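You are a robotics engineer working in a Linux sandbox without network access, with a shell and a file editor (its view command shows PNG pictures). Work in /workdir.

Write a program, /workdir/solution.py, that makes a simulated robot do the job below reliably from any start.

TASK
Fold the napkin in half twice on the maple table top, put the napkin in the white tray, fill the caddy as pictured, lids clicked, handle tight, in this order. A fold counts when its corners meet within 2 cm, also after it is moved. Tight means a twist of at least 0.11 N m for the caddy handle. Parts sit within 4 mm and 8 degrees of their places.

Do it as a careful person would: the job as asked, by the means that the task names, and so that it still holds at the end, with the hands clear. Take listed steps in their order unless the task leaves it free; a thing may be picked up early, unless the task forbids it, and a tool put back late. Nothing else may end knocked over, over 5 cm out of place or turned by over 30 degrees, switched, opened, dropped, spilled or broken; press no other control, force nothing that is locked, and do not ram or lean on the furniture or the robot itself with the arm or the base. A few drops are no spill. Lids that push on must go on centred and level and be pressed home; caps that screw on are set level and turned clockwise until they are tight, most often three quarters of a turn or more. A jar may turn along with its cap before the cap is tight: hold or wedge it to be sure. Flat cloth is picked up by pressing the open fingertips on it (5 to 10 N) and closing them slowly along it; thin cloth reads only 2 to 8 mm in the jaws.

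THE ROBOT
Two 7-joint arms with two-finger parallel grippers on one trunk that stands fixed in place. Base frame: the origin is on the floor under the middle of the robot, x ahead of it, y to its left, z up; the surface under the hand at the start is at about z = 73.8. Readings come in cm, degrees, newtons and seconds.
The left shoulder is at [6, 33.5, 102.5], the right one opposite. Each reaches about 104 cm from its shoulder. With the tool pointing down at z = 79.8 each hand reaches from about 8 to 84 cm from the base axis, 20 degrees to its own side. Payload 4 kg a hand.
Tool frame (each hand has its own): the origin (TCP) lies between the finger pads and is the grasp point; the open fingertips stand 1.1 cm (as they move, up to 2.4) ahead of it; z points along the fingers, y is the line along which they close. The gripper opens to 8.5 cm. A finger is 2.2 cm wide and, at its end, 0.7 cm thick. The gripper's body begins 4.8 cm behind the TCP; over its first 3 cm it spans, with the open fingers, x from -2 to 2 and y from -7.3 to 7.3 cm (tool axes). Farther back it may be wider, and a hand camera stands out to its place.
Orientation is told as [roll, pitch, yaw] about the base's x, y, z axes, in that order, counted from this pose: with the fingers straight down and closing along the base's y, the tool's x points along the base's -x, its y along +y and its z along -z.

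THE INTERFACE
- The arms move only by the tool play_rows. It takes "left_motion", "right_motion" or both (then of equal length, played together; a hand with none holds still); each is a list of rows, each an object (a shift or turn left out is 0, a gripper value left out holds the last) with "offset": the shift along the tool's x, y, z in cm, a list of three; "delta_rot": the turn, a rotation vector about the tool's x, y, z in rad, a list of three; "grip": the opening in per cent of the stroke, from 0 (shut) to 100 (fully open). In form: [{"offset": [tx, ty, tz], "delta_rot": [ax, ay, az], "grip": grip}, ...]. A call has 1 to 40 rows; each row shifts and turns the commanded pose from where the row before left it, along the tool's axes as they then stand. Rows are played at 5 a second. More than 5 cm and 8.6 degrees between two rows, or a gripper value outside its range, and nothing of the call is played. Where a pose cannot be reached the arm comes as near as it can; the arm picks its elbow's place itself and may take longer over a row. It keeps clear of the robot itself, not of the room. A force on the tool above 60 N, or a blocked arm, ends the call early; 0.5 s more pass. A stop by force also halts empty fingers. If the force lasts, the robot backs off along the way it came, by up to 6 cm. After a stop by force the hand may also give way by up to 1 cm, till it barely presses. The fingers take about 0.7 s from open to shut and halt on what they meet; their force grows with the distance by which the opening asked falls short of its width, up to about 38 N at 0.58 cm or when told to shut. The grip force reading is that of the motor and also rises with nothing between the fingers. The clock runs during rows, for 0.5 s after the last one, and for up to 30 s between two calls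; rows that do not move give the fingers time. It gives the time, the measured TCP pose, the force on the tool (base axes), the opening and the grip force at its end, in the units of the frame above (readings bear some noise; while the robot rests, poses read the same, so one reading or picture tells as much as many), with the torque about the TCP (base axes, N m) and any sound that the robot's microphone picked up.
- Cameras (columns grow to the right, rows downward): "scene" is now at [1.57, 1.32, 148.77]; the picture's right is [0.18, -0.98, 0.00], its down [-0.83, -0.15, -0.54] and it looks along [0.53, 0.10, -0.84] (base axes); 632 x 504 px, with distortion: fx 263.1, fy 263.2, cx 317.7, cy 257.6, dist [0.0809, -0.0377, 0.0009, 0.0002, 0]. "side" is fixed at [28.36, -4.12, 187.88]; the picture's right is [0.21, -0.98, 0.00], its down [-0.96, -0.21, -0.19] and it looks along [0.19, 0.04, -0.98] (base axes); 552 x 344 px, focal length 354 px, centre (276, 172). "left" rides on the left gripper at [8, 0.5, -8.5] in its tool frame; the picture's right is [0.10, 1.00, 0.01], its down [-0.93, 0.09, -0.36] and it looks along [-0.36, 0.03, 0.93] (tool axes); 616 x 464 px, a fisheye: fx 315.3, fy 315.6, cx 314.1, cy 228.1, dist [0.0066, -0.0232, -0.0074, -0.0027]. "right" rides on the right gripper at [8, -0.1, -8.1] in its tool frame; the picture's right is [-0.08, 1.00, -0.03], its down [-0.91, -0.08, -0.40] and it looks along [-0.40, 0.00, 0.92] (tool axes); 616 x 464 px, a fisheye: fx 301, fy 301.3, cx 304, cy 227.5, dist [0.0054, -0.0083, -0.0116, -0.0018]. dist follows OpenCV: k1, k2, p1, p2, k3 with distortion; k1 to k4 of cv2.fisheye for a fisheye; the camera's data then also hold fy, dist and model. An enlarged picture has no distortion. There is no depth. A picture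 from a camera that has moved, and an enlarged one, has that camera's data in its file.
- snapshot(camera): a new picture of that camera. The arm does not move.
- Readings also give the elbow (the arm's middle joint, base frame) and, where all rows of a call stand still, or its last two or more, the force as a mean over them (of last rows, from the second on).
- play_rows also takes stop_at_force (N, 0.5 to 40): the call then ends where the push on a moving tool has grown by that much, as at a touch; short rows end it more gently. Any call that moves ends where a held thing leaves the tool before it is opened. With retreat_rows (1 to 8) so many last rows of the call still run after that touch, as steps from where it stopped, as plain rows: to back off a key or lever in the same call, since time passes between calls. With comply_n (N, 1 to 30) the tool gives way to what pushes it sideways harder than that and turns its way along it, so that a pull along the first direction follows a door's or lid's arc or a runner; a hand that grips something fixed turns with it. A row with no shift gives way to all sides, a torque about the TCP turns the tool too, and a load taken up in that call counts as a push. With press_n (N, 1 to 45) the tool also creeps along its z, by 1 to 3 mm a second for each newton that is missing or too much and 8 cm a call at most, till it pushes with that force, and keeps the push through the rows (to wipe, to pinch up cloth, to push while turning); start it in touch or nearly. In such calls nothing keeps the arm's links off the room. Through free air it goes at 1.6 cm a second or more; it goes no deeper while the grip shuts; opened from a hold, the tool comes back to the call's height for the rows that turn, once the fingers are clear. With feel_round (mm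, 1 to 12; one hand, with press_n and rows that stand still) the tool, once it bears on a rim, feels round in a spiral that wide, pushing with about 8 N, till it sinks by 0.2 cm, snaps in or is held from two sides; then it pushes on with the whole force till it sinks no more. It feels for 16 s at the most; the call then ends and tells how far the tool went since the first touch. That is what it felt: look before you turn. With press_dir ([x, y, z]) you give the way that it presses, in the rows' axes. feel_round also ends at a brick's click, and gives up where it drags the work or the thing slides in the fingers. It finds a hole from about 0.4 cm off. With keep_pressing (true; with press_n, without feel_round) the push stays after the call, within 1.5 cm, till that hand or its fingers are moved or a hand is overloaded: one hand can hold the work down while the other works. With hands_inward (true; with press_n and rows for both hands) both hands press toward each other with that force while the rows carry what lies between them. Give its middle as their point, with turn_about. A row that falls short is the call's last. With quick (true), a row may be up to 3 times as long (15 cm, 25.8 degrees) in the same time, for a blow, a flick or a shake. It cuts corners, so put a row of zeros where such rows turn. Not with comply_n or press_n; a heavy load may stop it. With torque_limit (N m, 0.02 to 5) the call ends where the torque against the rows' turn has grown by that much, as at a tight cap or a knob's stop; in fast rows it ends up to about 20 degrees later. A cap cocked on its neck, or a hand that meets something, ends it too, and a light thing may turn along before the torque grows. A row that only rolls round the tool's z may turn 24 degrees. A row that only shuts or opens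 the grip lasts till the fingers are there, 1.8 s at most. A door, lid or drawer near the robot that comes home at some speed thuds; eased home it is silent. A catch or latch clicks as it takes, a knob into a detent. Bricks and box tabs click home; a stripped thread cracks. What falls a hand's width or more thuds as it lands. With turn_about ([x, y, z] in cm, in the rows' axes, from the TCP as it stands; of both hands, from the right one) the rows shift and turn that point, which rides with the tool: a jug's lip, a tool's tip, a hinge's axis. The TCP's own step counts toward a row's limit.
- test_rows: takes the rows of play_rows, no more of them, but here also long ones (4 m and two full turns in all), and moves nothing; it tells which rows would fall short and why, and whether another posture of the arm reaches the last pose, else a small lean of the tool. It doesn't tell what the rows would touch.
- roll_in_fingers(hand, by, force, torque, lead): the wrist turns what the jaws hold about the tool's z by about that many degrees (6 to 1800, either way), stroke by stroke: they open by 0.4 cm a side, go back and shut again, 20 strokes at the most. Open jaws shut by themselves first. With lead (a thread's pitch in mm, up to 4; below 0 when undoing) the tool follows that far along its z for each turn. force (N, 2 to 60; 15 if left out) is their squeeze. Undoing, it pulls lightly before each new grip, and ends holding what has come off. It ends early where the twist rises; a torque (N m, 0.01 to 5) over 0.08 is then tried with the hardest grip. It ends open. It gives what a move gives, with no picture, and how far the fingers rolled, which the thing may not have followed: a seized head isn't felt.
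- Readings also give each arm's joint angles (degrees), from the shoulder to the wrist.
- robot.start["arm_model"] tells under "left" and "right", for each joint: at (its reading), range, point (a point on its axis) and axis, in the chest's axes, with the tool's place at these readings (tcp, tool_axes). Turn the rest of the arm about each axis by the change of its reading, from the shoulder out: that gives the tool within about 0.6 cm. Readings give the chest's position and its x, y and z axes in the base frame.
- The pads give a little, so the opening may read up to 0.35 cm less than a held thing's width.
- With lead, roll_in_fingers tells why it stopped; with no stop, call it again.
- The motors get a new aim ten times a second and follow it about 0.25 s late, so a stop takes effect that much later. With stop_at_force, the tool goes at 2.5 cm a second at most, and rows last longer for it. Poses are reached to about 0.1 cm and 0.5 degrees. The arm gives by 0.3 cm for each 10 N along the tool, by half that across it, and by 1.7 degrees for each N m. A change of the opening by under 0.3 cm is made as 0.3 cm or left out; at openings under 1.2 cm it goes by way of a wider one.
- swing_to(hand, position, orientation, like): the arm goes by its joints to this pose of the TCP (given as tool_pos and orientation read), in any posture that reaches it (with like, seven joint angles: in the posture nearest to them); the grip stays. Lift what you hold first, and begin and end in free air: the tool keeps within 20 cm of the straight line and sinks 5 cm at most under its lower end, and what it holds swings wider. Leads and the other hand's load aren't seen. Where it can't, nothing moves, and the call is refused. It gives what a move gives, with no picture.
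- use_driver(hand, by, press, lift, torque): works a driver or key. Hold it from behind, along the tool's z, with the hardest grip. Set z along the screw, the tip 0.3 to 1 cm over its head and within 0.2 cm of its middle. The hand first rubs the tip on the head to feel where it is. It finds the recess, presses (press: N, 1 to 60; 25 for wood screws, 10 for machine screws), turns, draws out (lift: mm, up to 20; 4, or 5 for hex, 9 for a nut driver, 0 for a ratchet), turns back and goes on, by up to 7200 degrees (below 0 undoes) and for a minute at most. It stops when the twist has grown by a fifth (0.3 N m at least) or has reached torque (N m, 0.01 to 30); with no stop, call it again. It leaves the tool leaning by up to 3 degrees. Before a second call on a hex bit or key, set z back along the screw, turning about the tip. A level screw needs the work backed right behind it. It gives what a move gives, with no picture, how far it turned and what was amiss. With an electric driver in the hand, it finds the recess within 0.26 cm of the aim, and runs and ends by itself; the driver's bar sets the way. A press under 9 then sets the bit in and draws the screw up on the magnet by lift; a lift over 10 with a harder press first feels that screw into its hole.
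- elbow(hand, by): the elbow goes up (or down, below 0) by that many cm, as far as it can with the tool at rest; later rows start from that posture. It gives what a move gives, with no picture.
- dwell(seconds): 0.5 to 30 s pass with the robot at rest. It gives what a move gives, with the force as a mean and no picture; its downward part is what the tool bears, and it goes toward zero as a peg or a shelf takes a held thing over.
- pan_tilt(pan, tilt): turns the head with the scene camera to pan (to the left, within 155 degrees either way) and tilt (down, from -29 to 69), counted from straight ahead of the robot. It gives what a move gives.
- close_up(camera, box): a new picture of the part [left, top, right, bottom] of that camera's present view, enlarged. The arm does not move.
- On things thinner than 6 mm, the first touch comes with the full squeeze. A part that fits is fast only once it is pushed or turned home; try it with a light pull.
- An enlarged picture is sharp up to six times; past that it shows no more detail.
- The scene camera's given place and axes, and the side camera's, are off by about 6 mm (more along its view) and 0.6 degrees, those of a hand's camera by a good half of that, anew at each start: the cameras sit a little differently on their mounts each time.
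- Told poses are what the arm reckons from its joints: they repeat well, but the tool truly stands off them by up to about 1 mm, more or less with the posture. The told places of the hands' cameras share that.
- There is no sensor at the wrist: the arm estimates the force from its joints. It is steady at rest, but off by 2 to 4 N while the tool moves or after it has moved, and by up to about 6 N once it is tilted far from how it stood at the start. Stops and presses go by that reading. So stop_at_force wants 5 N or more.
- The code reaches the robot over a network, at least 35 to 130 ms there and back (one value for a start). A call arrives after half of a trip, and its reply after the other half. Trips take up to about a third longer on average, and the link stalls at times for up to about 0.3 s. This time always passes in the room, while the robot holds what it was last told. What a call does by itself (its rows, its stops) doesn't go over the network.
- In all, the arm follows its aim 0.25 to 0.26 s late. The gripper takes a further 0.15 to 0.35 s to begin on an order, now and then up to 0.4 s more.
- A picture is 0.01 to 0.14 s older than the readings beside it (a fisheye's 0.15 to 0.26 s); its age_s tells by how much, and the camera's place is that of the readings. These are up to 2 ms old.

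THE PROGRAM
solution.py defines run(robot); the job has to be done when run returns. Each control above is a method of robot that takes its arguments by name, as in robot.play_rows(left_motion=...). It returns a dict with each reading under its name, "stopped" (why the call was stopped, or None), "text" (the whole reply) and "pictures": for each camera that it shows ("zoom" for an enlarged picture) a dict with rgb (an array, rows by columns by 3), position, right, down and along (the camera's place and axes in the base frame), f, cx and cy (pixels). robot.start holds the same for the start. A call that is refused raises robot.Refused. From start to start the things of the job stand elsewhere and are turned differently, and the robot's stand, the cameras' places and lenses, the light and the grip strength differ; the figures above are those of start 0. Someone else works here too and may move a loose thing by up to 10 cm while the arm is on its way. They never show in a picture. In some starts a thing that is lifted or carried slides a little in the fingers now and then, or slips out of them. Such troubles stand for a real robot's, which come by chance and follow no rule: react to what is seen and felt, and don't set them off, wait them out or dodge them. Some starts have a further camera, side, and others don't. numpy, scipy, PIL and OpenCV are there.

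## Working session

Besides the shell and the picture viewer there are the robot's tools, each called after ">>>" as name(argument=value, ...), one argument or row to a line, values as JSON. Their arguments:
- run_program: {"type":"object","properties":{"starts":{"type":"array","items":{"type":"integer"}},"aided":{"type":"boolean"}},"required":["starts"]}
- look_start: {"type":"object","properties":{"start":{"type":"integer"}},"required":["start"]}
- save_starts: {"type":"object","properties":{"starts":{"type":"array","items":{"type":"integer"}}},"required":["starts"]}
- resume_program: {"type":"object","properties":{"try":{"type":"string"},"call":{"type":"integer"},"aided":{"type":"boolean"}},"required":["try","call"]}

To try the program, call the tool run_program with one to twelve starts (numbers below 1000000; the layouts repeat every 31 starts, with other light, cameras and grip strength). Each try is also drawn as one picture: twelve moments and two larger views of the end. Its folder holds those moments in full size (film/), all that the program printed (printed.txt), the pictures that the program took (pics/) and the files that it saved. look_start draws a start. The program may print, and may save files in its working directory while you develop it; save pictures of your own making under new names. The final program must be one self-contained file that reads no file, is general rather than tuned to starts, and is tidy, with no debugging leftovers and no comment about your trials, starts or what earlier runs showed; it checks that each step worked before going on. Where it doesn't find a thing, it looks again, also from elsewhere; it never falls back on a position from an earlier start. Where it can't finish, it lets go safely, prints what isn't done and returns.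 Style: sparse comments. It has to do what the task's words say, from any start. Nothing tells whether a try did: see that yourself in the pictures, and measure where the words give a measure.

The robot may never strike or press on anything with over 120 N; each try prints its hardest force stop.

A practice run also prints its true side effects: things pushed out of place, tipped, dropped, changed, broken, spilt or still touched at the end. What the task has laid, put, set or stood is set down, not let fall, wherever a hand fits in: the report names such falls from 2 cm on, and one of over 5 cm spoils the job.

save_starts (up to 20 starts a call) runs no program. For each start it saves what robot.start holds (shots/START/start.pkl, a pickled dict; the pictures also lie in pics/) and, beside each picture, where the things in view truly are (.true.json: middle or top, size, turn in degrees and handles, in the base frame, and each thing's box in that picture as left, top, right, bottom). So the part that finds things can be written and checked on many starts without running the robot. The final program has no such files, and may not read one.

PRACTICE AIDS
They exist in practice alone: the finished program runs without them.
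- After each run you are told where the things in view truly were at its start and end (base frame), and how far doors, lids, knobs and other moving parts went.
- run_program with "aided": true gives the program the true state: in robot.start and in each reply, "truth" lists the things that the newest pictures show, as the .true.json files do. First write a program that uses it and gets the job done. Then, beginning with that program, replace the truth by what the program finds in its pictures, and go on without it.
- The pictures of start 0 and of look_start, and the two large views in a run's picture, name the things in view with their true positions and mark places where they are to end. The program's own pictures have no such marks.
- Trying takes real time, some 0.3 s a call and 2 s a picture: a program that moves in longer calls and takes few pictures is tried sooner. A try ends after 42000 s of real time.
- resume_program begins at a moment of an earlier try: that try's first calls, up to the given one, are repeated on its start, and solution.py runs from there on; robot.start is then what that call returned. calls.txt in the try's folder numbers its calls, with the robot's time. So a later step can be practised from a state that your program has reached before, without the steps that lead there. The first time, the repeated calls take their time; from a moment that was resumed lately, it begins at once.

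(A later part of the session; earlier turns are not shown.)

```bash
cd /workdir && for s in 206 210 201; do echo "=== $s"; grep -v '^  #' runs/154_start$s/log.txt | grep -v '^take\|^pinched\|^strays\|^slide\|^place\|^calib\|^  half\|^  down\|^  beneath\|^pull' | awk '/^NAP [0-9]+ call [0-9]+ [0-9.]+$/ {printf "[%s %s] ", $2,$5; next} /^stretched/ {printf "S%s ", $4; next} {print}' | cut -c1-420; done
```

```text
=== 206
CHECK z 0.11 9 [0.24 0.13 0.08 0.21 0.1  0.15 0.16 0.11 0.13]
[0 0.22] lane 43.44139443688512
carried [('left', 1.8, 1)]
[1 0.35] [2 0.32] S40.7 [3 0.22] S25.8 [4 0.69] [5 0.69] [6 0.75] slipped ['left']
PRINT 158 the napkin slipped out of the fingers; looking again
[7 0.45] [8 0.4] [9 0.47] [10 0.43] [11 0.38] S37.1 [12 0.46] S30.9 [13 0.81] [14 0.83] [15 0.89] S31.6 [16 0.81] lengths [26.19] span 31.6 side [ 16.11 -16.01]
[17 0.75]   opened -0.1,21.8,-6.5 -0.6,22.3,-5.9 -0.9,53.7,-6.3 -0.1,53.6,-6.4 g 4.03 3.96 call 271
NAP 18 call 280 0.48 -0.1,22.2,-0.0 0.7,22.7,0.1 -2.1,52.2,-4.6 -1.5,52.1,-4.9 near [0.9 0.9 0.7 0.7] spread 30.5
packet [[-4.6, 53.1], [-0.0, 21.8]] [ 31.57  16.39 513.56   0.78]
NAP 19 call 288 0.49 1.9,22.3,-0.0 2.7,22.8,0.1 -2.9,52.2,-2.4 -2.7,52.2,-2.8 near [0.9 0.9 0.4 0.4] spread 30.4
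packet [[-4.2, 52.7], [2.1, 21.9]] [ 31.44  16.45 523.08   0.74]
NAP 20 call 296 0.5 1.9,22.4,-0.0 2.7,22.9,0.1 -2.4,52.5,-0.6 -2.5,52.5,-1.0 near [0.9 0.9 0.4 0.4] spread 30.4
packet [[-3.1, 53.0], [2.0, 22.1]] [ 31.33  16.49 523.3    0.74]
  taken -1.8,50.8,-0.2: 2.2,22.1,-0.0 2.9,22.6,0.1 -2.4,52.9,1.1 -2.6,52.5,0.8 g 0.2 5.99 call 304
NAP 21 call 311 0.46 3.0,22.7,-0.0 3.7,23.2,0.1 -1.3,53.1,2.3 -1.5,52.7,2.0 near [0.9 0.9 0.5 0.5] spread 30.9
arc 22 [[-19.0, 21.0], [-46.0, 1.0]]
  over 3.0,22.6,-0.0 3.6,23.0,0.1 2.5,25.1,3.4 2.3,25.1,3.3 g 0.2 0.16 call 313
NAP 22 call 322 0.27 2.9,22.5,-0.0 3.4,23.1,0.1 3.0,20.8,-0.0 3.0,22.3,0.8 near [0.7 0.7 1.7 0.9] spread 2.4
packet [[0.5, 37.5], [3.2, 20.1]] [ 17.58  17.07 289.42   0.68]
seen spread 2.2
NAP 23 call 325 0.27 2.9,22.5,-0.0 3.4,23.1,0.1 3.0,20.8,-0.0 3.0,22.3,0.8 near [0.7 0.7 1.7 0.9] spread 2.4
packet [[0.5, 37.5], [3.2, 20.1]] [ 17.58  17.07 289.17   0.68]
[24 0.25] S25.5 [25 0.43] S26.4 [26 0.64] [27 0.64] [28 0.66] [29 0.29] [30 0.27] [31 0.24] S40.9 [32 0.23] S30.6 [33 0.82] [34 0.82] [35 0.89] S31.3 [36 0.82] lengths [26.18] span 31.3 side [ 15.81 -16.16]
[37 0.73]   opened -1.4,53.5,-4.8 -2.2,21.9,-4.8 -0.3,21.5,-4.9 -0.0,53.3,-4.8 g 4.03 4.0 call 479
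NAP 38 call 488 0.49 -2.5,52.3,-3.2 1.5,22.2,0.8 1.3,21.9,-0.0 -2.3,52.3,-3.4 near [0.3 0.9 0.9 0.3] spread 30.8
packet [[-4.3, 52.7], [1.3, 21.7]] [ 31.59  16.21 520.56   0.88]
NAP 39 call 496 0.5 -2.6,52.5,-1.5 2.3,22.2,0.8 2.1,21.9,-0.0 -2.4,52.4,-1.9 near [0.5 0.9 0.9 0.5] spread 31.0
packet [[-3.6, 52.8], [2.2, 21.6]] [ 31.76  16.36 524.92   0.89]
NAP 40 call 504 0.51 -2.4,52.8,-0.3 2.4,22.3,0.8 2.2,22.0,-0.0 -2.3,52.7,-0.6 near [0.3 0.9 0.9 0.3] spread 31.1
packet [[-2.8, 53.1], [2.4, 21.7]] [ 31.8   16.38 526.03   0.88]
  taken -1.7,51.0,-0.2: -2.5,53.0,1.0 2.7,22.0,0.8 2.5,21.7,-0.0 -2.3,52.8,0.8 g 0.2 5.99 call 512
NAP 41 call 519 0.46 -1.4,53.1,2.2 3.3,22.7,0.8 3.2,22.4,-0.0 -1.2,52.9,2.0 near [0.3 0.9 0.9 0.3] spread 31.2
arc 23 [[-19.0, 22.0], [-45.0, 1.0]]
  over 2.1,25.0,3.4 3.5,23.0,0.5 3.4,22.6,-0.0 2.3,25.1,3.4 g 0.2 0.2 call 521
NAP 42 call 530 0.25 2.3,21.4,0.4 3.0,22.5,0.3 3.0,22.3,-0.0 3.0,22.0,1.0 near [1.  0.4 0.4 0.9] spread 1.2
packet [[2.2, 37.3], [2.6, 21.1]] [ 16.2   16.5  257.13   0.57]
seen spread 1.5
NAP 43 call 533 0.25 2.3,21.4,0.4 3.0,22.5,0.3 3.0,22.3,-0.0 3.0,22.0,1.0 near [1.  0.4 0.4 0.9] spread 1.2
packet [[2.2, 37.3], [2.6, 21.1]] [ 16.2   16.5  257.13   0.57]
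[44 0.43] [45 0.38] S35.1 [46 0.5] S31.6 [47 0.81] [48 0.79] [49 0.88] S31.7 [50 0.83] lengths [26.18] span 31.7 side [ 15.96 -16.31]
[51 0.74]   opened -1.3,52.8,-4.8 -0.6,53.2,-4.8 -1.7,21.0,-5.0 -1.8,21.2,-4.5 g 4.0 4.0 call 624
NAP 52 call 633 0.5 -2.7,51.7,-3.0 -2.4,52.1,-2.9 1.2,21.4,-0.0 1.7,21.8,0.2 near [0.5 0.5 0.7 0.7] spread 31.1
packet [[-4.4, 52.2], [1.3, 21.2]] [ 31.49  16.5  526.97   0.81]
NAP 53 call 641 0.5 -2.6,51.9,-0.6 -2.3,52.3,-0.8 1.8,21.5,-0.0 2.3,21.8,0.2 near [0.5 0.5 0.6 0.6] spread 31.1
packet [[-3.0, 52.4], [1.9, 21.4]] [ 31.39  16.53 525.64   0.8 ]
  taken -1.7,50.3,-0.2: -2.5,52.2,1.1 -2.2,52.3,1.0 2.3,21.0,-0.0 2.7,21.4,0.2 g 0.2 5.99 call 649
NAP 54 call 656 0.46 -1.5,52.4,2.3 -1.2,52.5,2.2 2.9,21.6,-0.0 3.4,22.0,0.2 near [0.3 0.3 0.6 0.6] spread 31.2
arc 22 [[-19.0, 26.0], [-46.0, 1.0]]
slipped ['right']
  over -1.1,51.3,6.2 -0.8,51.5,6.2 2.9,21.6,-0.0 3.4,22.0,0.2 g 0.2 3.01 call 662
NAP 55 call 669 0.49 -2.3,52.6,-2.1 -2.1,52.8,-2.7 2.9,21.6,-0.0 3.4,22.0,0.2 near [0.7 0.7 0.6 0.6] spread 31.7
packet [[-3.7, 53.0], [3.0, 21.5]] [ 32.21  16.46 523.37   0.87]
seen spread 0.4
NAP 56 call 672 0.49 -2.3,52.6,-2.1 -2.1,52.8,-2.7 2.9,21.6,-0.0 3.4,22.0,0.2 near [0.7 0.7 0.6 0.6] spread 31.7
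packet [[-3.7, 53.0], [3.0, 21.5]] [ 32.21  16.46 523.33   0.87]
[57 0.44] S19.6 [58 0.32] [59 0.28] S39.0 [60 0.19] S25.9 [61 0.71] [62 0.69] [63 0.76] NAPKIN FAILED the napkin does not lie folded in the tray
=== 210
CHECK z 0.10 9 [0.1  0.09 0.09 0.12 0.04 0.13 0.07 0.15 0.13]
[0 0.22] lane 46.77586746528338
[1 0.44] [2 0.36] [3 0.29] S41.1 [4 0.2] S28.6 [5 0.37] S26.1 [6 0.74] [7 0.73] [8 0.73] [9 0.46] [10 0.39] S39.4 [11 0.27] S28.1 [12 0.44] [13 0.46] [14 0.3] [15 0.26] S35.9 [16 0.32] S30.8 [17 0.43] [18 0.48] [19 0.38] [20 0.31] S41.1 [21 0.23] slipped ['right']
PRINT 307 the napkin slipped out of the fingers; looking again
[22 0.3] [23 0.36] [24 0.34] [25 0.28] S41.0 [26 0.33] S30.5 [27 0.84] [28 0.84] [29 0.88] S31.1 [30 0.83] lengths [26.2  26.25] span 31.1 side [ 15.82 -16.31]
[31 0.75]   opened -0.9,26.7,-4.8 -0.1,58.5,-4.8 -1.0,58.8,-4.6 -1.3,26.6,-4.7 g 4.07 3.96 call 412
NAP 32 call 421 0.5 1.7,27.1,0.2 -2.2,57.3,-3.2 -2.8,57.4,-2.7 1.9,27.1,0.3 near [0.2 0.8 0.8 0.2] spread 30.8
packet [[-4.2, 58.0], [1.7, 26.7]] [ 31.82  16.42 522.58   0.84]
NAP 33 call 429 0.5 2.0,27.1,0.2 -2.4,57.3,-1.7 -2.7,57.4,-1.1 2.2,27.0,0.3 near [0.2 0.7 0.7 0.2] spread 30.8
packet [[-3.3, 57.9], [2.0, 26.7]] [ 31.67  16.37 524.61   0.84]
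  taken -1.7,55.7,0.3: 2.1,27.0,0.2 -2.7,57.4,1.2 -2.8,57.8,1.6 2.3,26.9,0.3 g 0.22 3.96 call 438
NAP 34 call 446 0.48 2.4,27.3,0.2 -1.6,57.7,2.1 -1.6,58.1,2.5 2.6,27.3,0.3 near [0.2 0.6 0.6 0.2] spread 31.2
arc 20 [[-32.0, 27.0], [-46.0, 1.0]]
  over 2.7,27.0,0.2 2.0,29.7,2.9 2.0,29.5,3.1 3.0,27.0,0.3 g 0.22 0.22 call 448
NAP 35 call 457 0.26 2.4,27.1,0.2 2.6,28.3,1.8 2.1,27.8,0.8 2.6,27.0,0.3 near [0.2 1.2 0.9 0.2] spread 2.0
packet [[0.2, 43.2], [2.2, 26.9]] [ 16.44  16.29 268.09   0.56]
seen spread 0.9
NAP 36 call 461 0.26 2.4,27.1,0.2 2.6,28.3,1.8 2.1,27.8,0.8 2.6,27.0,0.3 near [0.2 1.2 0.9 0.2] spread 2.0
packet [[0.2, 43.2], [2.2, 26.9]] [ 16.44  16.29 268.06   0.56]
[37 0.39] S23.4 [38 0.57] [39 0.59] [40 0.39] [41 0.31] S40.3 [42 0.22] S28.5 [43 0.47] [44 0.49] [45 0.46] [46 0.37] S39.9 [47 0.33] S28.5 [48 0.78] [49 0.78] [50 0.82] [51 0.33] [52 0.3] S41.2 [53 0.24] S31.1 [54 0.76] [55 0.75] [56 0.82] NAPKIN FAILED the napkin does not lie folded in the tray
=== 201
CHECK z 0.02 9 [0.14 0.09 0.12 0.13 0.07 0.17 0.17 0.18 0.15]
[0 0.22] lane 47.862808596099356
PRINT 30 the fingers missed the yellow shaker; trying again
[1 0.35] [2 0.29] S40.7 [3 0.17] S25.8 [4 0.49] [5 0.51] [6 0.28] S27.2 [7 0.62] [8 0.62] [9 0.66] [10 0.36] [11 0.33] [12 0.26] S41.2 [13 0.21] S30.7 [14 0.72] [15 0.72] [16 0.77] S31.6 [17 0.85] lengths [26.42 26.12] span 31.6 side [ 15.14 -16.7 ]
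[18 0.84]   opened -3.9,19.2,-0.0 -3.7,20.8,0.1 -3.7,51.8,0.1 -5.5,51.3,-0.4 g 3.97 4.0 call 302
NAP 19 call 311 0.51 -2.9,20.0,-0.0 -2.3,21.4,0.1 3.4,51.2,0.1 1.4,51.0,-0.0 near [1.6 1.6 2.  2. ] spread 31.9
packet [[1.7, 52.2], [-3.0, 19.9]] [ 32.66  16.43 536.08   0.68]
[20 0.35] S36.2 [21 0.35] S31.5 [22 0.84] [23 0.85] [24 0.91] S31.3 [25 0.86] lengths [26.84 26.56] span 31.3 side [ 15.76 -16.38]
[26 0.88]   opened -4.0,19.4,-0.0 -3.8,20.5,0.1 -2.9,52.5,0.3 -5.9,51.2,-1.4 g 4.0 4.0 call 398
NAP 27 call 407 0.5 -2.7,20.0,-0.0 -2.3,21.0,0.1 4.4,51.7,-0.0 0.8,51.0,-0.0 near [1.1 1.1 3.7 3.7] spread 32.4
packet [[1.0, 52.2], [-2.6, 19.9]] [ 32.57  16.39 534.02   0.76]
PRINT 415 the hand met something on its way beneath the corners; looking again
NAP 28 call 419 0.5 -2.7,20.0,-0.0 -2.3,21.0,0.1 4.4,51.7,-0.0 0.8,51.0,-0.0 near [1.1 1.1 3.7 3.7] spread 32.4
packet [[1.0, 52.2], [-2.6, 19.9]] [ 32.57  16.39 534.26   0.76]
NAP 29 call 427 0.51 2.3,31.3,-0.0 2.4,32.3,0.1 0.9,64.1,-0.0 -2.5,62.6,-0.0 near [1.  1.  3.7 3.7] spread 32.8
packet [[-2.5, 63.7], [2.4, 31.2]] [ 32.86  16.45 535.43   0.74]
NAP 30 call 435 0.51 2.4,31.3,-0.0 2.4,32.3,0.1 0.7,64.3,-0.0 -2.6,62.8,-0.0 near [1.  1.  3.6 3.6] spread 33.0
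packet [[-2.7, 63.9], [2.3, 31.2]] [ 33.08  16.47 537.55   0.72]
PRINT 444 the hand met something on its way beneath the corners; looking again
NAP 31 call 448 0.51 2.4,31.3,-0.0 2.4,32.3,0.1 0.7,64.3,-0.0 -2.6,62.8,-0.0 near [1.  1.  3.6 3.6] spread 33.0
packet [[-2.7, 63.9], [2.3, 31.2]] [ 33.08  16.48 537.59   0.72]
NAP 32 call 456 0.5 -2.9,20.3,-0.0 -2.5,21.1,0.1 4.3,52.0,0.1 1.7,51.7,-0.0 near [1.  1.  2.5 2.5] spread 32.5
packet [[1.9, 52.7], [-2.8, 20.2]] [ 32.87  16.48 535.39   0.71]
PRINT 465 the hand met something on its way beneath the corners; looking again
NAP 33 call 469 0.5 -2.9,20.3,-0.0 -2.5,21.1,0.1 4.3,52.0,0.1 1.7,51.7,-0.0 near [1.  1.  2.5 2.5] spread 32.5
packet [[1.9, 52.7], [-2.8, 20.2]] [ 32.85  16.48 535.25   0.71]
NAP 34 call 477 0.51 -3.0,23.2,-0.0 -2.6,24.1,0.1 4.4,55.2,0.1 2.0,54.9,-0.0 near [1.  1.  2.4 2.4] spread 32.9
packet [[2.2, 56.0], [-3.0, 23.2]] [ 33.22  16.42 539.39   0.7 ]
[35 0.2] S20.7 [36 0.31] S25.1 [37 0.5] [38 0.52] S30.3 [39 0.8] lengths [23.8  26.04] span 29.9 side [ 16.83 -14.9 ]
[40 0.87] S31.9 [41 0.88] lengths [26.54 26.26] span 31.9 side [ 15.75 -16.39]
[42 0.87]   opened -2.3,22.7,0.2 -5.5,23.7,-0.5 -5.4,55.6,-0.4 -4.0,55.0,-0.0 g 4.0 4.05 call 596
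NAP 43 call 605 0.51 -0.8,22.9,-0.0 -3.9,24.5,-0.0 1.8,55.2,0.2 3.1,54.3,0.1 near [3.5 3.5 1.5 1.5] spread 32.4
packet [[2.0, 55.7], [-4.1, 23.6]] [ 32.61  16.35 532.12   0.8 ]
NAP 44 call 613 0.51 -0.7,23.1,0.1 -2.7,24.4,-0.0 1.9,55.0,0.2 3.2,54.2,0.1 near [2.5 2.5 1.5 1.5] spread 32.0
packet [[2.0, 55.5], [-2.9, 23.3]] [ 32.58  16.41 531.54   0.77]
PRINT 621 the hand met something on its way beneath the corners; looking again
NAP 45 call 625 0.51 -0.7,23.1,0.1 -2.7,24.4,-0.0 1.9,55.0,0.2 3.2,54.2,0.1 near [2.5 2.5 1.5 1.5] spread 32.0
packet [[2.0, 55.4], [-2.9, 23.3]] [ 32.43  16.39 531.36   0.77]
NAP 46 call 633 0.44 4.1,43.9,0.1 2.0,44.5,-0.0 1.0,76.6,0.1 2.1,76.0,0.1 near [2.2 2.2 1.3 1.3] spread 32.9
packet [[-0.3, 76.5], [2.2, 43.6]] [ 32.92  16.33 466.52   0.63]
[47 0.2] S23.5 [48 0.3] S28.7 [49 0.21] S40.4 [50 0.28] S30.3 [51 0.86] [52 0.85] [53 0.89] NAPKIN FAILED the napkin does not lie folded in the tray
```

```bash
cd /workdir && for s in 204 206 207 209 210 211 212 213 214 189 205 201; do echo -n "$s: "; grep -v '^  #' runs/154_start$s/log.txt | grep -B2 'seen spread' | grep -o 'spread [0-9.]*' | awk '{printf "%s ", $2} NR%2==0 {printf "| "}'; grep 'NAPKIN' runs/154_start$s/log.txt; done; grep -v '^  #' runs/154_start205/log.txt | tail -32 | cut -c1-200
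```

```text
204: 0.7 2.5 | NAPKIN FAILED the napkin does not lie folded in the tray
206: 2.4 2.2 | 1.2 1.5 | 31.7 0.4 | NAPKIN FAILED the napkin does not lie folded in the tray
207: 0.4 2.7 | 0.9 1.1 | NAPKIN DONE 802.2
209: 1.7 2.3 | 1.2 0.8 | NAPKIN DONE 1328.2
210: 2.0 0.9 | NAPKIN FAILED the napkin does not lie folded in the tray
211: 1.4 1.5 | NAPKIN DONE 497.9
212: 0.8 0.9 | NAPKIN DONE 485.2
213: 1.0 1.5 | NAPKIN DONE 922.3
214: 0.8 0.8 | 1.0 1.2 | NAPKIN DONE 1068.2
189: 1.5 1.3 | NAPKIN FAILED the caddy, the tray and the napkin are not all to be seen
205: 0.9 1.6 | NAPKIN DONE 898.1
201: NAPKIN FAILED the napkin does not lie folded in the tray
    self.picker.persist(step, colour)
    ~~~~~~~~~~~~~~~~~~~^^^^^^^^^^^^^^
  File "solution.py", line 1477, in persist
    return step(*arguments)
  File "solution.py", line 1678, in close_shaker
    self.set_lid(colour)
    ~~~~~~~~~~~~^^^^^^^^
  File "solution.py", line 1645, in set_lid
    picker.take(name, picker.chooser(name, Sighting(site.well(colour), 0., foot=LID_SEAT), [shaker]))
    ~~~~~~~~~~~^^^^^^^^^^^^^^^^^^^^^^^^^^^^^^^^^^^^^^^^^^^^^^^^^^^^^^^^^^^^^^^^^^^^^^^^^^^^^^^^^^^^^^
  File "solution.py", line 1274, in take
    self.site.parts[name] = self.approach(name, choose)
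                            ~~~~~~~~~~~~~^^^^^^^^^^^^^^
  File "solution.py", line 1259, in approach
    self.tip_over(state)
    ~~~~~~~~~~~~~^^^^^^^
  File "solution.py", line 1420, in tip_over
    self.lay_ready(name)
    ~~~~~~~~~~~~~~^^^^^^
  File "solution.py", line 1407, in lay_ready
    self.move(name, stage.xy, [stage.yaw] if KINDS[name[0]].length else ALL_ROUND)
    ~~~~~~~~~^^^^^^^^^^^^^^^^^^^^^^^^^^^^^^^^^^^^^^^^^^^^^^^^^^^^^^^^^^^^^^^^^^^^^
  File "solution.py", line 1355, in move
    self.take(name, self.chooser(name, Sighting(xy, yaws[0])))
    ~~~~~~~~~^^^^^^^^^^^^^^^^^^^^^^^^^^^^^^^^^^^^^^^^^^^^^^^^^
  File "solution.py", line 1275, in take
    self.grasp(name, choose)
    ~~~~~~~~~~^^^^^^^^^^^^^^
  File "solution.py", line 1285, in grasp
    raise Trouble(f'the fingers met something on their way to the {title(name)}')
<run_path>.Trouble: the fingers met something on their way to the pink lid
```

```bash
cd /workdir && d=runs/154_start189; grep '^  #' $d/log.txt | awk -F'#' '{print $2}' | awk '$1>=258 && $1<=282' | cut -c1-260; cat src/b_robot.py
```

```text
258 play_rows  r3.7 t527.1 L [32.84, 10.21, 92.04] [35.3, -4.0, -153.4] F[0.8, -0.1, 3.3] g6.0 j[-35, 15, -59, 141, -63, 14, 11] 
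259 elbow {'by': 25} r0.9 t528.4 L [32.87, 10.18, 92.1] [35.5, -4.0, -153.4] F[-0.2, -2.2, 3.3] g6.0 j[-25, 11, -46, 141, -70, 20, 18] 
260 play_rows  r3.1 t533.0 L [28.16, -13.11, 78.33] [54.9, -0.1, -158.6] F[0.4, -1.4, 4.4] g6.0 j[56, 56, -6, 140, -174, 70, 97] 
261 play_rows  r1.9 t535.4 L [28.16, -13.16, 73.94] [54.9, 0.1, -159.0] F[-0.3, -1.9, 4.3] g6.0 j[56, 64, -5, 138, -174, 76, 99] 
262 play_rows {'stop_at_force': 10} r2.0 t538.4 L [30.2, -18.69, 73.85] [54.9, 0.1, -159.0] F[-0.4, -0.9, 4.1] g6.0 j[57, 62, -6, 128, -175, 64, 98] 
263 play_rows  r13.8 t541.5 L [30.32, -18.72, 76.83] [55.4, 0.0, -158.5] F[-1.1, -0.7, 3.8] g6.0 j[58, 57, -5, 129, -175, 61, 95] 
264 snapshot {'camera': 'scene'} r0.9 t  
265 play_rows  r12.9 t544.2 L [29.66, -16.98, 75.18] [55.9, 0.0, -159.0] F[0.2, -2.3, 11.9] g0.35 j[58, 61, -4, 132, -174, 68, 96] 
266 snapshot {'camera': 'scene'} r0.9 t  
267 play_rows  r5.9 t545.4 L [29.62, -16.68, 75.86] [54.9, -0.2, -158.9] F[0.2, -1.3, 3.6] g0.32 j[58, 59, -4, 132, -174, 66, 95] 
268 play_rows  r63.6 t553.7 L [29.79, -15.23, 76.25] [24.4, 43.3, 137.9] F[0.0, -1.5, 2.1] g0.29 j[37, 56, -25, 130, -175, 47, -176] 
269 play_rows  r5.3 t554.5 L [29.96, -15.07, 76.15] [28.3, 41.9, 142.1] F[-0.7, -2.1, 4.4] g0.29 j[33, 58, -28, 130, -175, 47, -176] 
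270 play_rows  r6.2 t555.7 L [29.96, -15.07, 76.15] [28.3, 41.8, 142.1] F[-0.7, -2.1, 3.7] g1.6 j[33, 58, -28, 130, -175, 47, -176] 
271 play_rows  r5.9 t557.5 L [29.24, -12.08, 78.76] [28.2, 41.9, 142.5] F[1.9, 0.2, 4.1] g4.56 j[30, 54, -29, 136, -175, 48, -176] 
272 play_rows  r1.3 t558.4 L [29.46, -11.99, 81.71] [28.3, 42.0, 141.7] F[-1.1, -0.9, 3.5] g4.56 j[27, 49, -33, 136, -176, 42, -175] 
273 play_rows  r0.9 t559.6 L [29.68, -10.77, 83.43] [29.6, 40.7, 142.9] F[0.2, -2.9, 3.8] g4.56 j[22, 46, -36, 137, -174, 38, -176] 
274 play_rows  r0.5 t560.4 L [29.81, -10.64, 85.37] [30.1, 41.0, 142.7] F[0.6, -1.2, 3.9] g4.56 j[19, 43, -39, 137, -174, 34, -176] 
275 swing_to  r6.3 t570.6 L [32.72, 55.59, 107.52] [0.2, -0.1, -139.9] F[0.4, -1.0, -0.7] g4.56 j[-53, 6, -14, 95, 1, 79, -1] 
276 close_up {'camera': 'scene', 'box': [136, 201, 329, 354]} r0.6 t  
277 close_up {'camera': 'scene', 'box': [203, 196, 435, 381]} r0.7 t  
278 pan_tilt {'pan': 1.5, 'tilt': 53} r0.8 t572.1  
279 snapshot {'camera': 'scene'} r0.6 t  
280 close_up {'camera': 'scene', 'box': [0, 239, 171, 375]} r0.5 t  
281 close_up {'camera': 'scene', 'box': [0, 119, 171, 255]} r0.6 t  
282 close_up {'camera': 'scene', 'box': [146, 239, 317, 375]} r0.6 t  


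STROKE = 8.5
UPPER_ARM, FOREARM, WRIST = 42.1, 31.5, 30.95
CROUCH, STRETCH = 26., 72.


class Arm:
    """Readings and kinematics of one arm."""

    def __init__(self, bot, name, model):
        self.bot, self.name = bot, name
        self.side = 1 if name == 'left' else -1
        self.model, self.chest = model, np.array(bot.state['chest position'])
        self.shoulder = self.chest + at(model['point'][0], model['point'][1][2])

    def reading(self, key):
        return np.array(self.bot.state[f'{self.name}_{key}'], float)

    pos = property(lambda self: self.reading('tool_pos'))
    joints = property(lambda self: self.reading('joint angles'))
    force = property(lambda self: self.reading('force'))
    gap = property(lambda self: float(self.reading('finger_gap')))
    tip = property(lambda self: self.pos + self.axes[:, 2] * tip_reach(self.gap))
    other = property(lambda self: self.bot.right if self.side > 0 else self.bot.left)

    @property
    def axes(self):
        return Rotation.from_euler('xyz', self.reading('orientation'), degrees=True).as_matrix() @ TOOL_DOWN

    def pose_at(self, joints):
        model = self.model
        pos, R = np.array(model['tcp']), np.transpose(model['tool_axes'])
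        for point, axis, change in list(zip(model['point'], model['axis'], joints - model['at']))[::-1]:
            pos, R = point + turn(axis, change) @ (pos - point), turn(axis, change) @ R
        return self.chest + pos, R

    def stretch(self, pos, R):
        return norm(pos - WRIST * R[:, 2] - self.shoulder)

    def bearing(self, pos, R=TOOL_DOWN):
        return heading(at(pos, 0) - WRIST * R[:, 2] - self.shoulder)

    def roll_of(self, pos, R):
        """The wrist's roll at a pose, roughly; its stops lie near +-175 degrees."""
        return wrap(yaw_and_lean(R)[0] - self.bearing(pos, R) - self.side * 174)

    def strain(self, pos, axes, yaws):
        """How awkward each of many poses is for the arm."""
        wrists = pos - WRIST * axes[..., 2] - self.shoulder
        stretch = np.linalg.norm(wrists, axis=-1)
        bearing = np.arctan2(wrists[..., 1], wrists[..., 0])
        roll = np.abs(wrap(yaws - np.degrees(bearing) - self.side * 174))
        crook = np.arccos(np.clip((stretch ** 2 + FOREARM ** 2 - UPPER_ARM ** 2) / (2 * stretch * FOREARM), -1, 1))
        slope = np.arcsin(wrists[..., 2] / stretch) - crook
        forearm = np.stack([np.cos(slope) * np.cos(bearing), np.cos(slope) * np.sin(bearing), np.sin(slope)], -1)
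        bend = np.degrees(np.arccos(np.clip((forearm * axes[..., 2]).sum(-1), -1, 1)))
        elbow_ahead = np.linalg.norm(wrists[..., :2], axis=-1) - FOREARM * np.cos(slope)
        return (5 * np.maximum(0, stretch - 70) + 60 * np.maximum(0, stretch - STRETCH)
                + 6 * np.maximum(0, 32 - stretch) + 60 * np.maximum(0, CROUCH - stretch) + 7 * np.maximum(0, 3 - elbow_ahead)
                + 2 * np.maximum(0, roll - 130) + 0.03 * roll + 6 * np.maximum(0, bend - 108))

    def within_reach(self, pos, R):
        """The nearest pose on the same level that the arm reaches."""
        wrist = pos - WRIST * R[:, 2] - self.shoulder
        limits = np.sqrt(np.maximum(0, np.square([CROUCH, STRETCH]) - wrist[2] ** 2))
        return pos + at(unit(wrist[:2]) * np.clip(norm(wrist[:2]), *limits) - wrist[:2], 0)

    def detour(self, pos, R, start, speed):
        """A path that bends round the shoulder where the wrist would come too near to it."""
        poses = [start]
        for point, axes in self.path(pos, R, start, speed):
            poses += self.path(self.within_reach(point, axes), axes, poses[-1], 4.9)
        return poses[1:]

    def path(self, pos, R=None, start=None, speed=4.5, rows=None):
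        """Poses on a straight line, the wrist rolling the way round that its stops allow."""
        p0, R0 = start or (self.pos, self.axes)
        pos, R = np.asarray(pos, float), R0 if R is None else R
        (yaw0, lean0), (yaw1, lean1) = yaw_and_lean(R0), yaw_and_lean(R)
        roll0 = self.roll_of(p0, R0)
        if angle_between(R0, self.axes) < 20:
            roll0 += 360 * round((-self.side * self.joints[6] - roll0) / 360)
        swung = wrap(self.bearing(pos, R) - self.bearing(p0, R0))
        sweep = wrap(yaw1 - yaw0)
        roll1 = roll0 + sweep - swung
        if abs(roll1) > 180 and abs(sweep) > 2:
            sweep -= 360 * np.sign(roll1)
        swing = norm(lean1 - lean0)
        least = int(np.ceil(max(1, norm(pos - p0) / speed, np.hypot(abs(sweep) + 0.4 * swing, swing) / 8)))
        n = max(least, rows or 0)
        return [(p0 + (pos - p0) * s, tool(yaw0 + sweep * s, lean0 + (lean1 - lean0) * s))
                for s in np.arange(1, n + 1) / n]

    def rows(self, poses, gaps=None):
        p0, R0 = self.pos, self.axes
        rows = []
        for i, (p, R) in enumerate(poses):
            rows.append({'offset': (R0.T @ (p - p0)).tolist(), 'delta_rot': rotvec(R0.T @ R).tolist()})
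            if gaps is not None:
                rows[-1]['grip'] = float(np.clip(100 * np.broadcast_to(gaps, len(poses))[i] / STROKE, 0, 100))
            p0, R0 = p, R
        return rows

    def play(self, rows, **options):
        return self.bot.play({self: rows}, **options)

    def move(self, pos, R=None, gap=None, speed=4.5, settle=0, **options):
        poses = self.path(pos, R, speed=speed)
        return self.play(self.rows(poses + poses[-1:] * settle, gap), **options)

    def shift(self, by, **options):
        return self.move(self.pos + by, **options)

    def grip(self, gap):
        return self.play([{'grip': float(np.clip(100 * gap / STROKE, 0, 100))}])

    def raise_elbow(self):
        if abs(self.joints[2]) > 12:
            with contextlib.suppress(Trouble):
                self.bot.call('elbow', hand=self.name, by=25)

    def swing_to(self, pos, R, posture):
        angles = Rotation.from_matrix(R @ TOOL_DOWN).as_euler('xyz', degrees=True)
        self.bot.call('swing_to', hand=self.name, position=pos.tolist(), orientation=angles.tolist(), like=posture.tolist())

    def swing(self, pos, R):
        """Go to a pose by the joints, into the posture with the elbow up; from a much twisted posture in stages."""
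        posture = np.array([-self.side * self.bearing(pos, R), 20, 0, 75, 0, 85, -self.side * self.roll_of(pos, R)])
        try:
            self.swing_to(pos, R, posture)
        except Trouble:
            for joints in np.linspace(self.joints, posture, 5)[1:-1]:
                self.swing_to(*self.pose_at(joints), joints)
            self.swing_to(pos, R, posture)


class Bot:
    """The robot's controls with its latest readings."""

    def __init__(self, robot):
        self.robot = robot
        self.state = dict(robot.start)
        self.left, self.right = self.arms = [Arm(self, n, robot.start['arm_model'][n]) for n in ('left', 'right')]
        self.views = {name: View(p) for name, p in robot.start['pictures'].items()}
        self.mounts = {a.name: (a.axes.T @ (self.views[a.name].eye - a.pos), self.views[a.name].axes @ a.axes)
                       for a in self.arms}
        self.errors = {camera: np.zeros(6) for camera in self.views}
        self.whites = {camera: 0j for camera in self.views}
        self.wood = 0j
        self.clicks = 0

    def call(self, control, **arguments):
        try:
            reply = getattr(self.robot, control)(**arguments)
        except self.robot.Refused as refusal:
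            raise Trouble(f'the robot refused a move: {refusal}') from refusal
        self.state.update(reply)
        self.clicks += bool(re.search(r'heard.*(snap|click)', reply.get('text') or ''))
        return reply

    def play(self, motions, **options):
        """Play rows of one or both arms; gives why they were stopped, or None."""
        count = max(len(rows) for rows in motions.values())
        for first in range(0, count, 40):
            parts = {f'{arm.name}_motion': (rows + [{}] * (count - len(rows)))[first:first + 40]
                     for arm, rows in motions.items()}
            stopped = self.call('play_rows', **parts, **options)['stopped']
            if stopped:
                return stopped
        return None

    def move_both(self, goals, speed=4.5, gap=None, **options):
        n = max(len(arm.path(*goal, speed=speed)) for arm, goal in goals.items())
        return self.play({arm: arm.rows(arm.path(*goal, rows=n), gap) for arm, goal in goals.items()}, **options)

    def wait(self, seconds):
        self.call('dwell', seconds=seconds)

    def look(self, camera):
        self.views[camera] = View(self.call('snapshot', camera=camera)['pictures'][camera])
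        return self.corrected(camera, self.views[camera])

    def corrected(self, camera, view):
        view = view.remounted(self.errors[camera], self.lens(camera).axes)
        view.white, view.wood = self.whites[camera], self.wood
        return view

    def lens(self, camera):
        """The camera's present geometry as told, without taking a picture."""
        view = copy.copy(self.views[camera])
        if camera in self.mounts:
            arm = getattr(self, camera)
            view.eye, view.axes = arm.pos + arm.axes @ self.mounts[camera][0], self.mounts[camera][1] @ arm.axes.T
        return view

    def enlarge(self, camera, middle, share):
        size = self.views[camera].size
        half = size * share / 2
        middle = np.clip(middle, half, size - half)
        box = [int(round(v)) for v in (*(middle - half), *(middle + half))]
        return self.corrected(camera, View(self.call('close_up', camera=camera, box=box)['pictures']['zoom']))

    def zoom(self, camera, point, radius):
        lens = self.lens(camera)
        offset = np.asarray(point) - lens.eye
        depth = norm(offset) if camera in self.mounts else (offset @ lens.axes[2]) ** 2 / norm(offset)
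        share = np.clip(2 * lens.focal[0] * np.arctan(radius / depth) / lens.size[1], 1 / 6, 0.9)
        return self.enlarge(camera, lens.project(point), share)

    def panorama(self):
        whole, share = self.look('scene'), 0.27
        middles = np.array(list(itertools.product((-1.5, -0.5, 0.5, 1.5), (0.5, -0.5)))) * 0.88 * share * whole.size
        return stitch(whole, [self.enlarge('scene', whole.centre + middle, share) for middle in middles])
```

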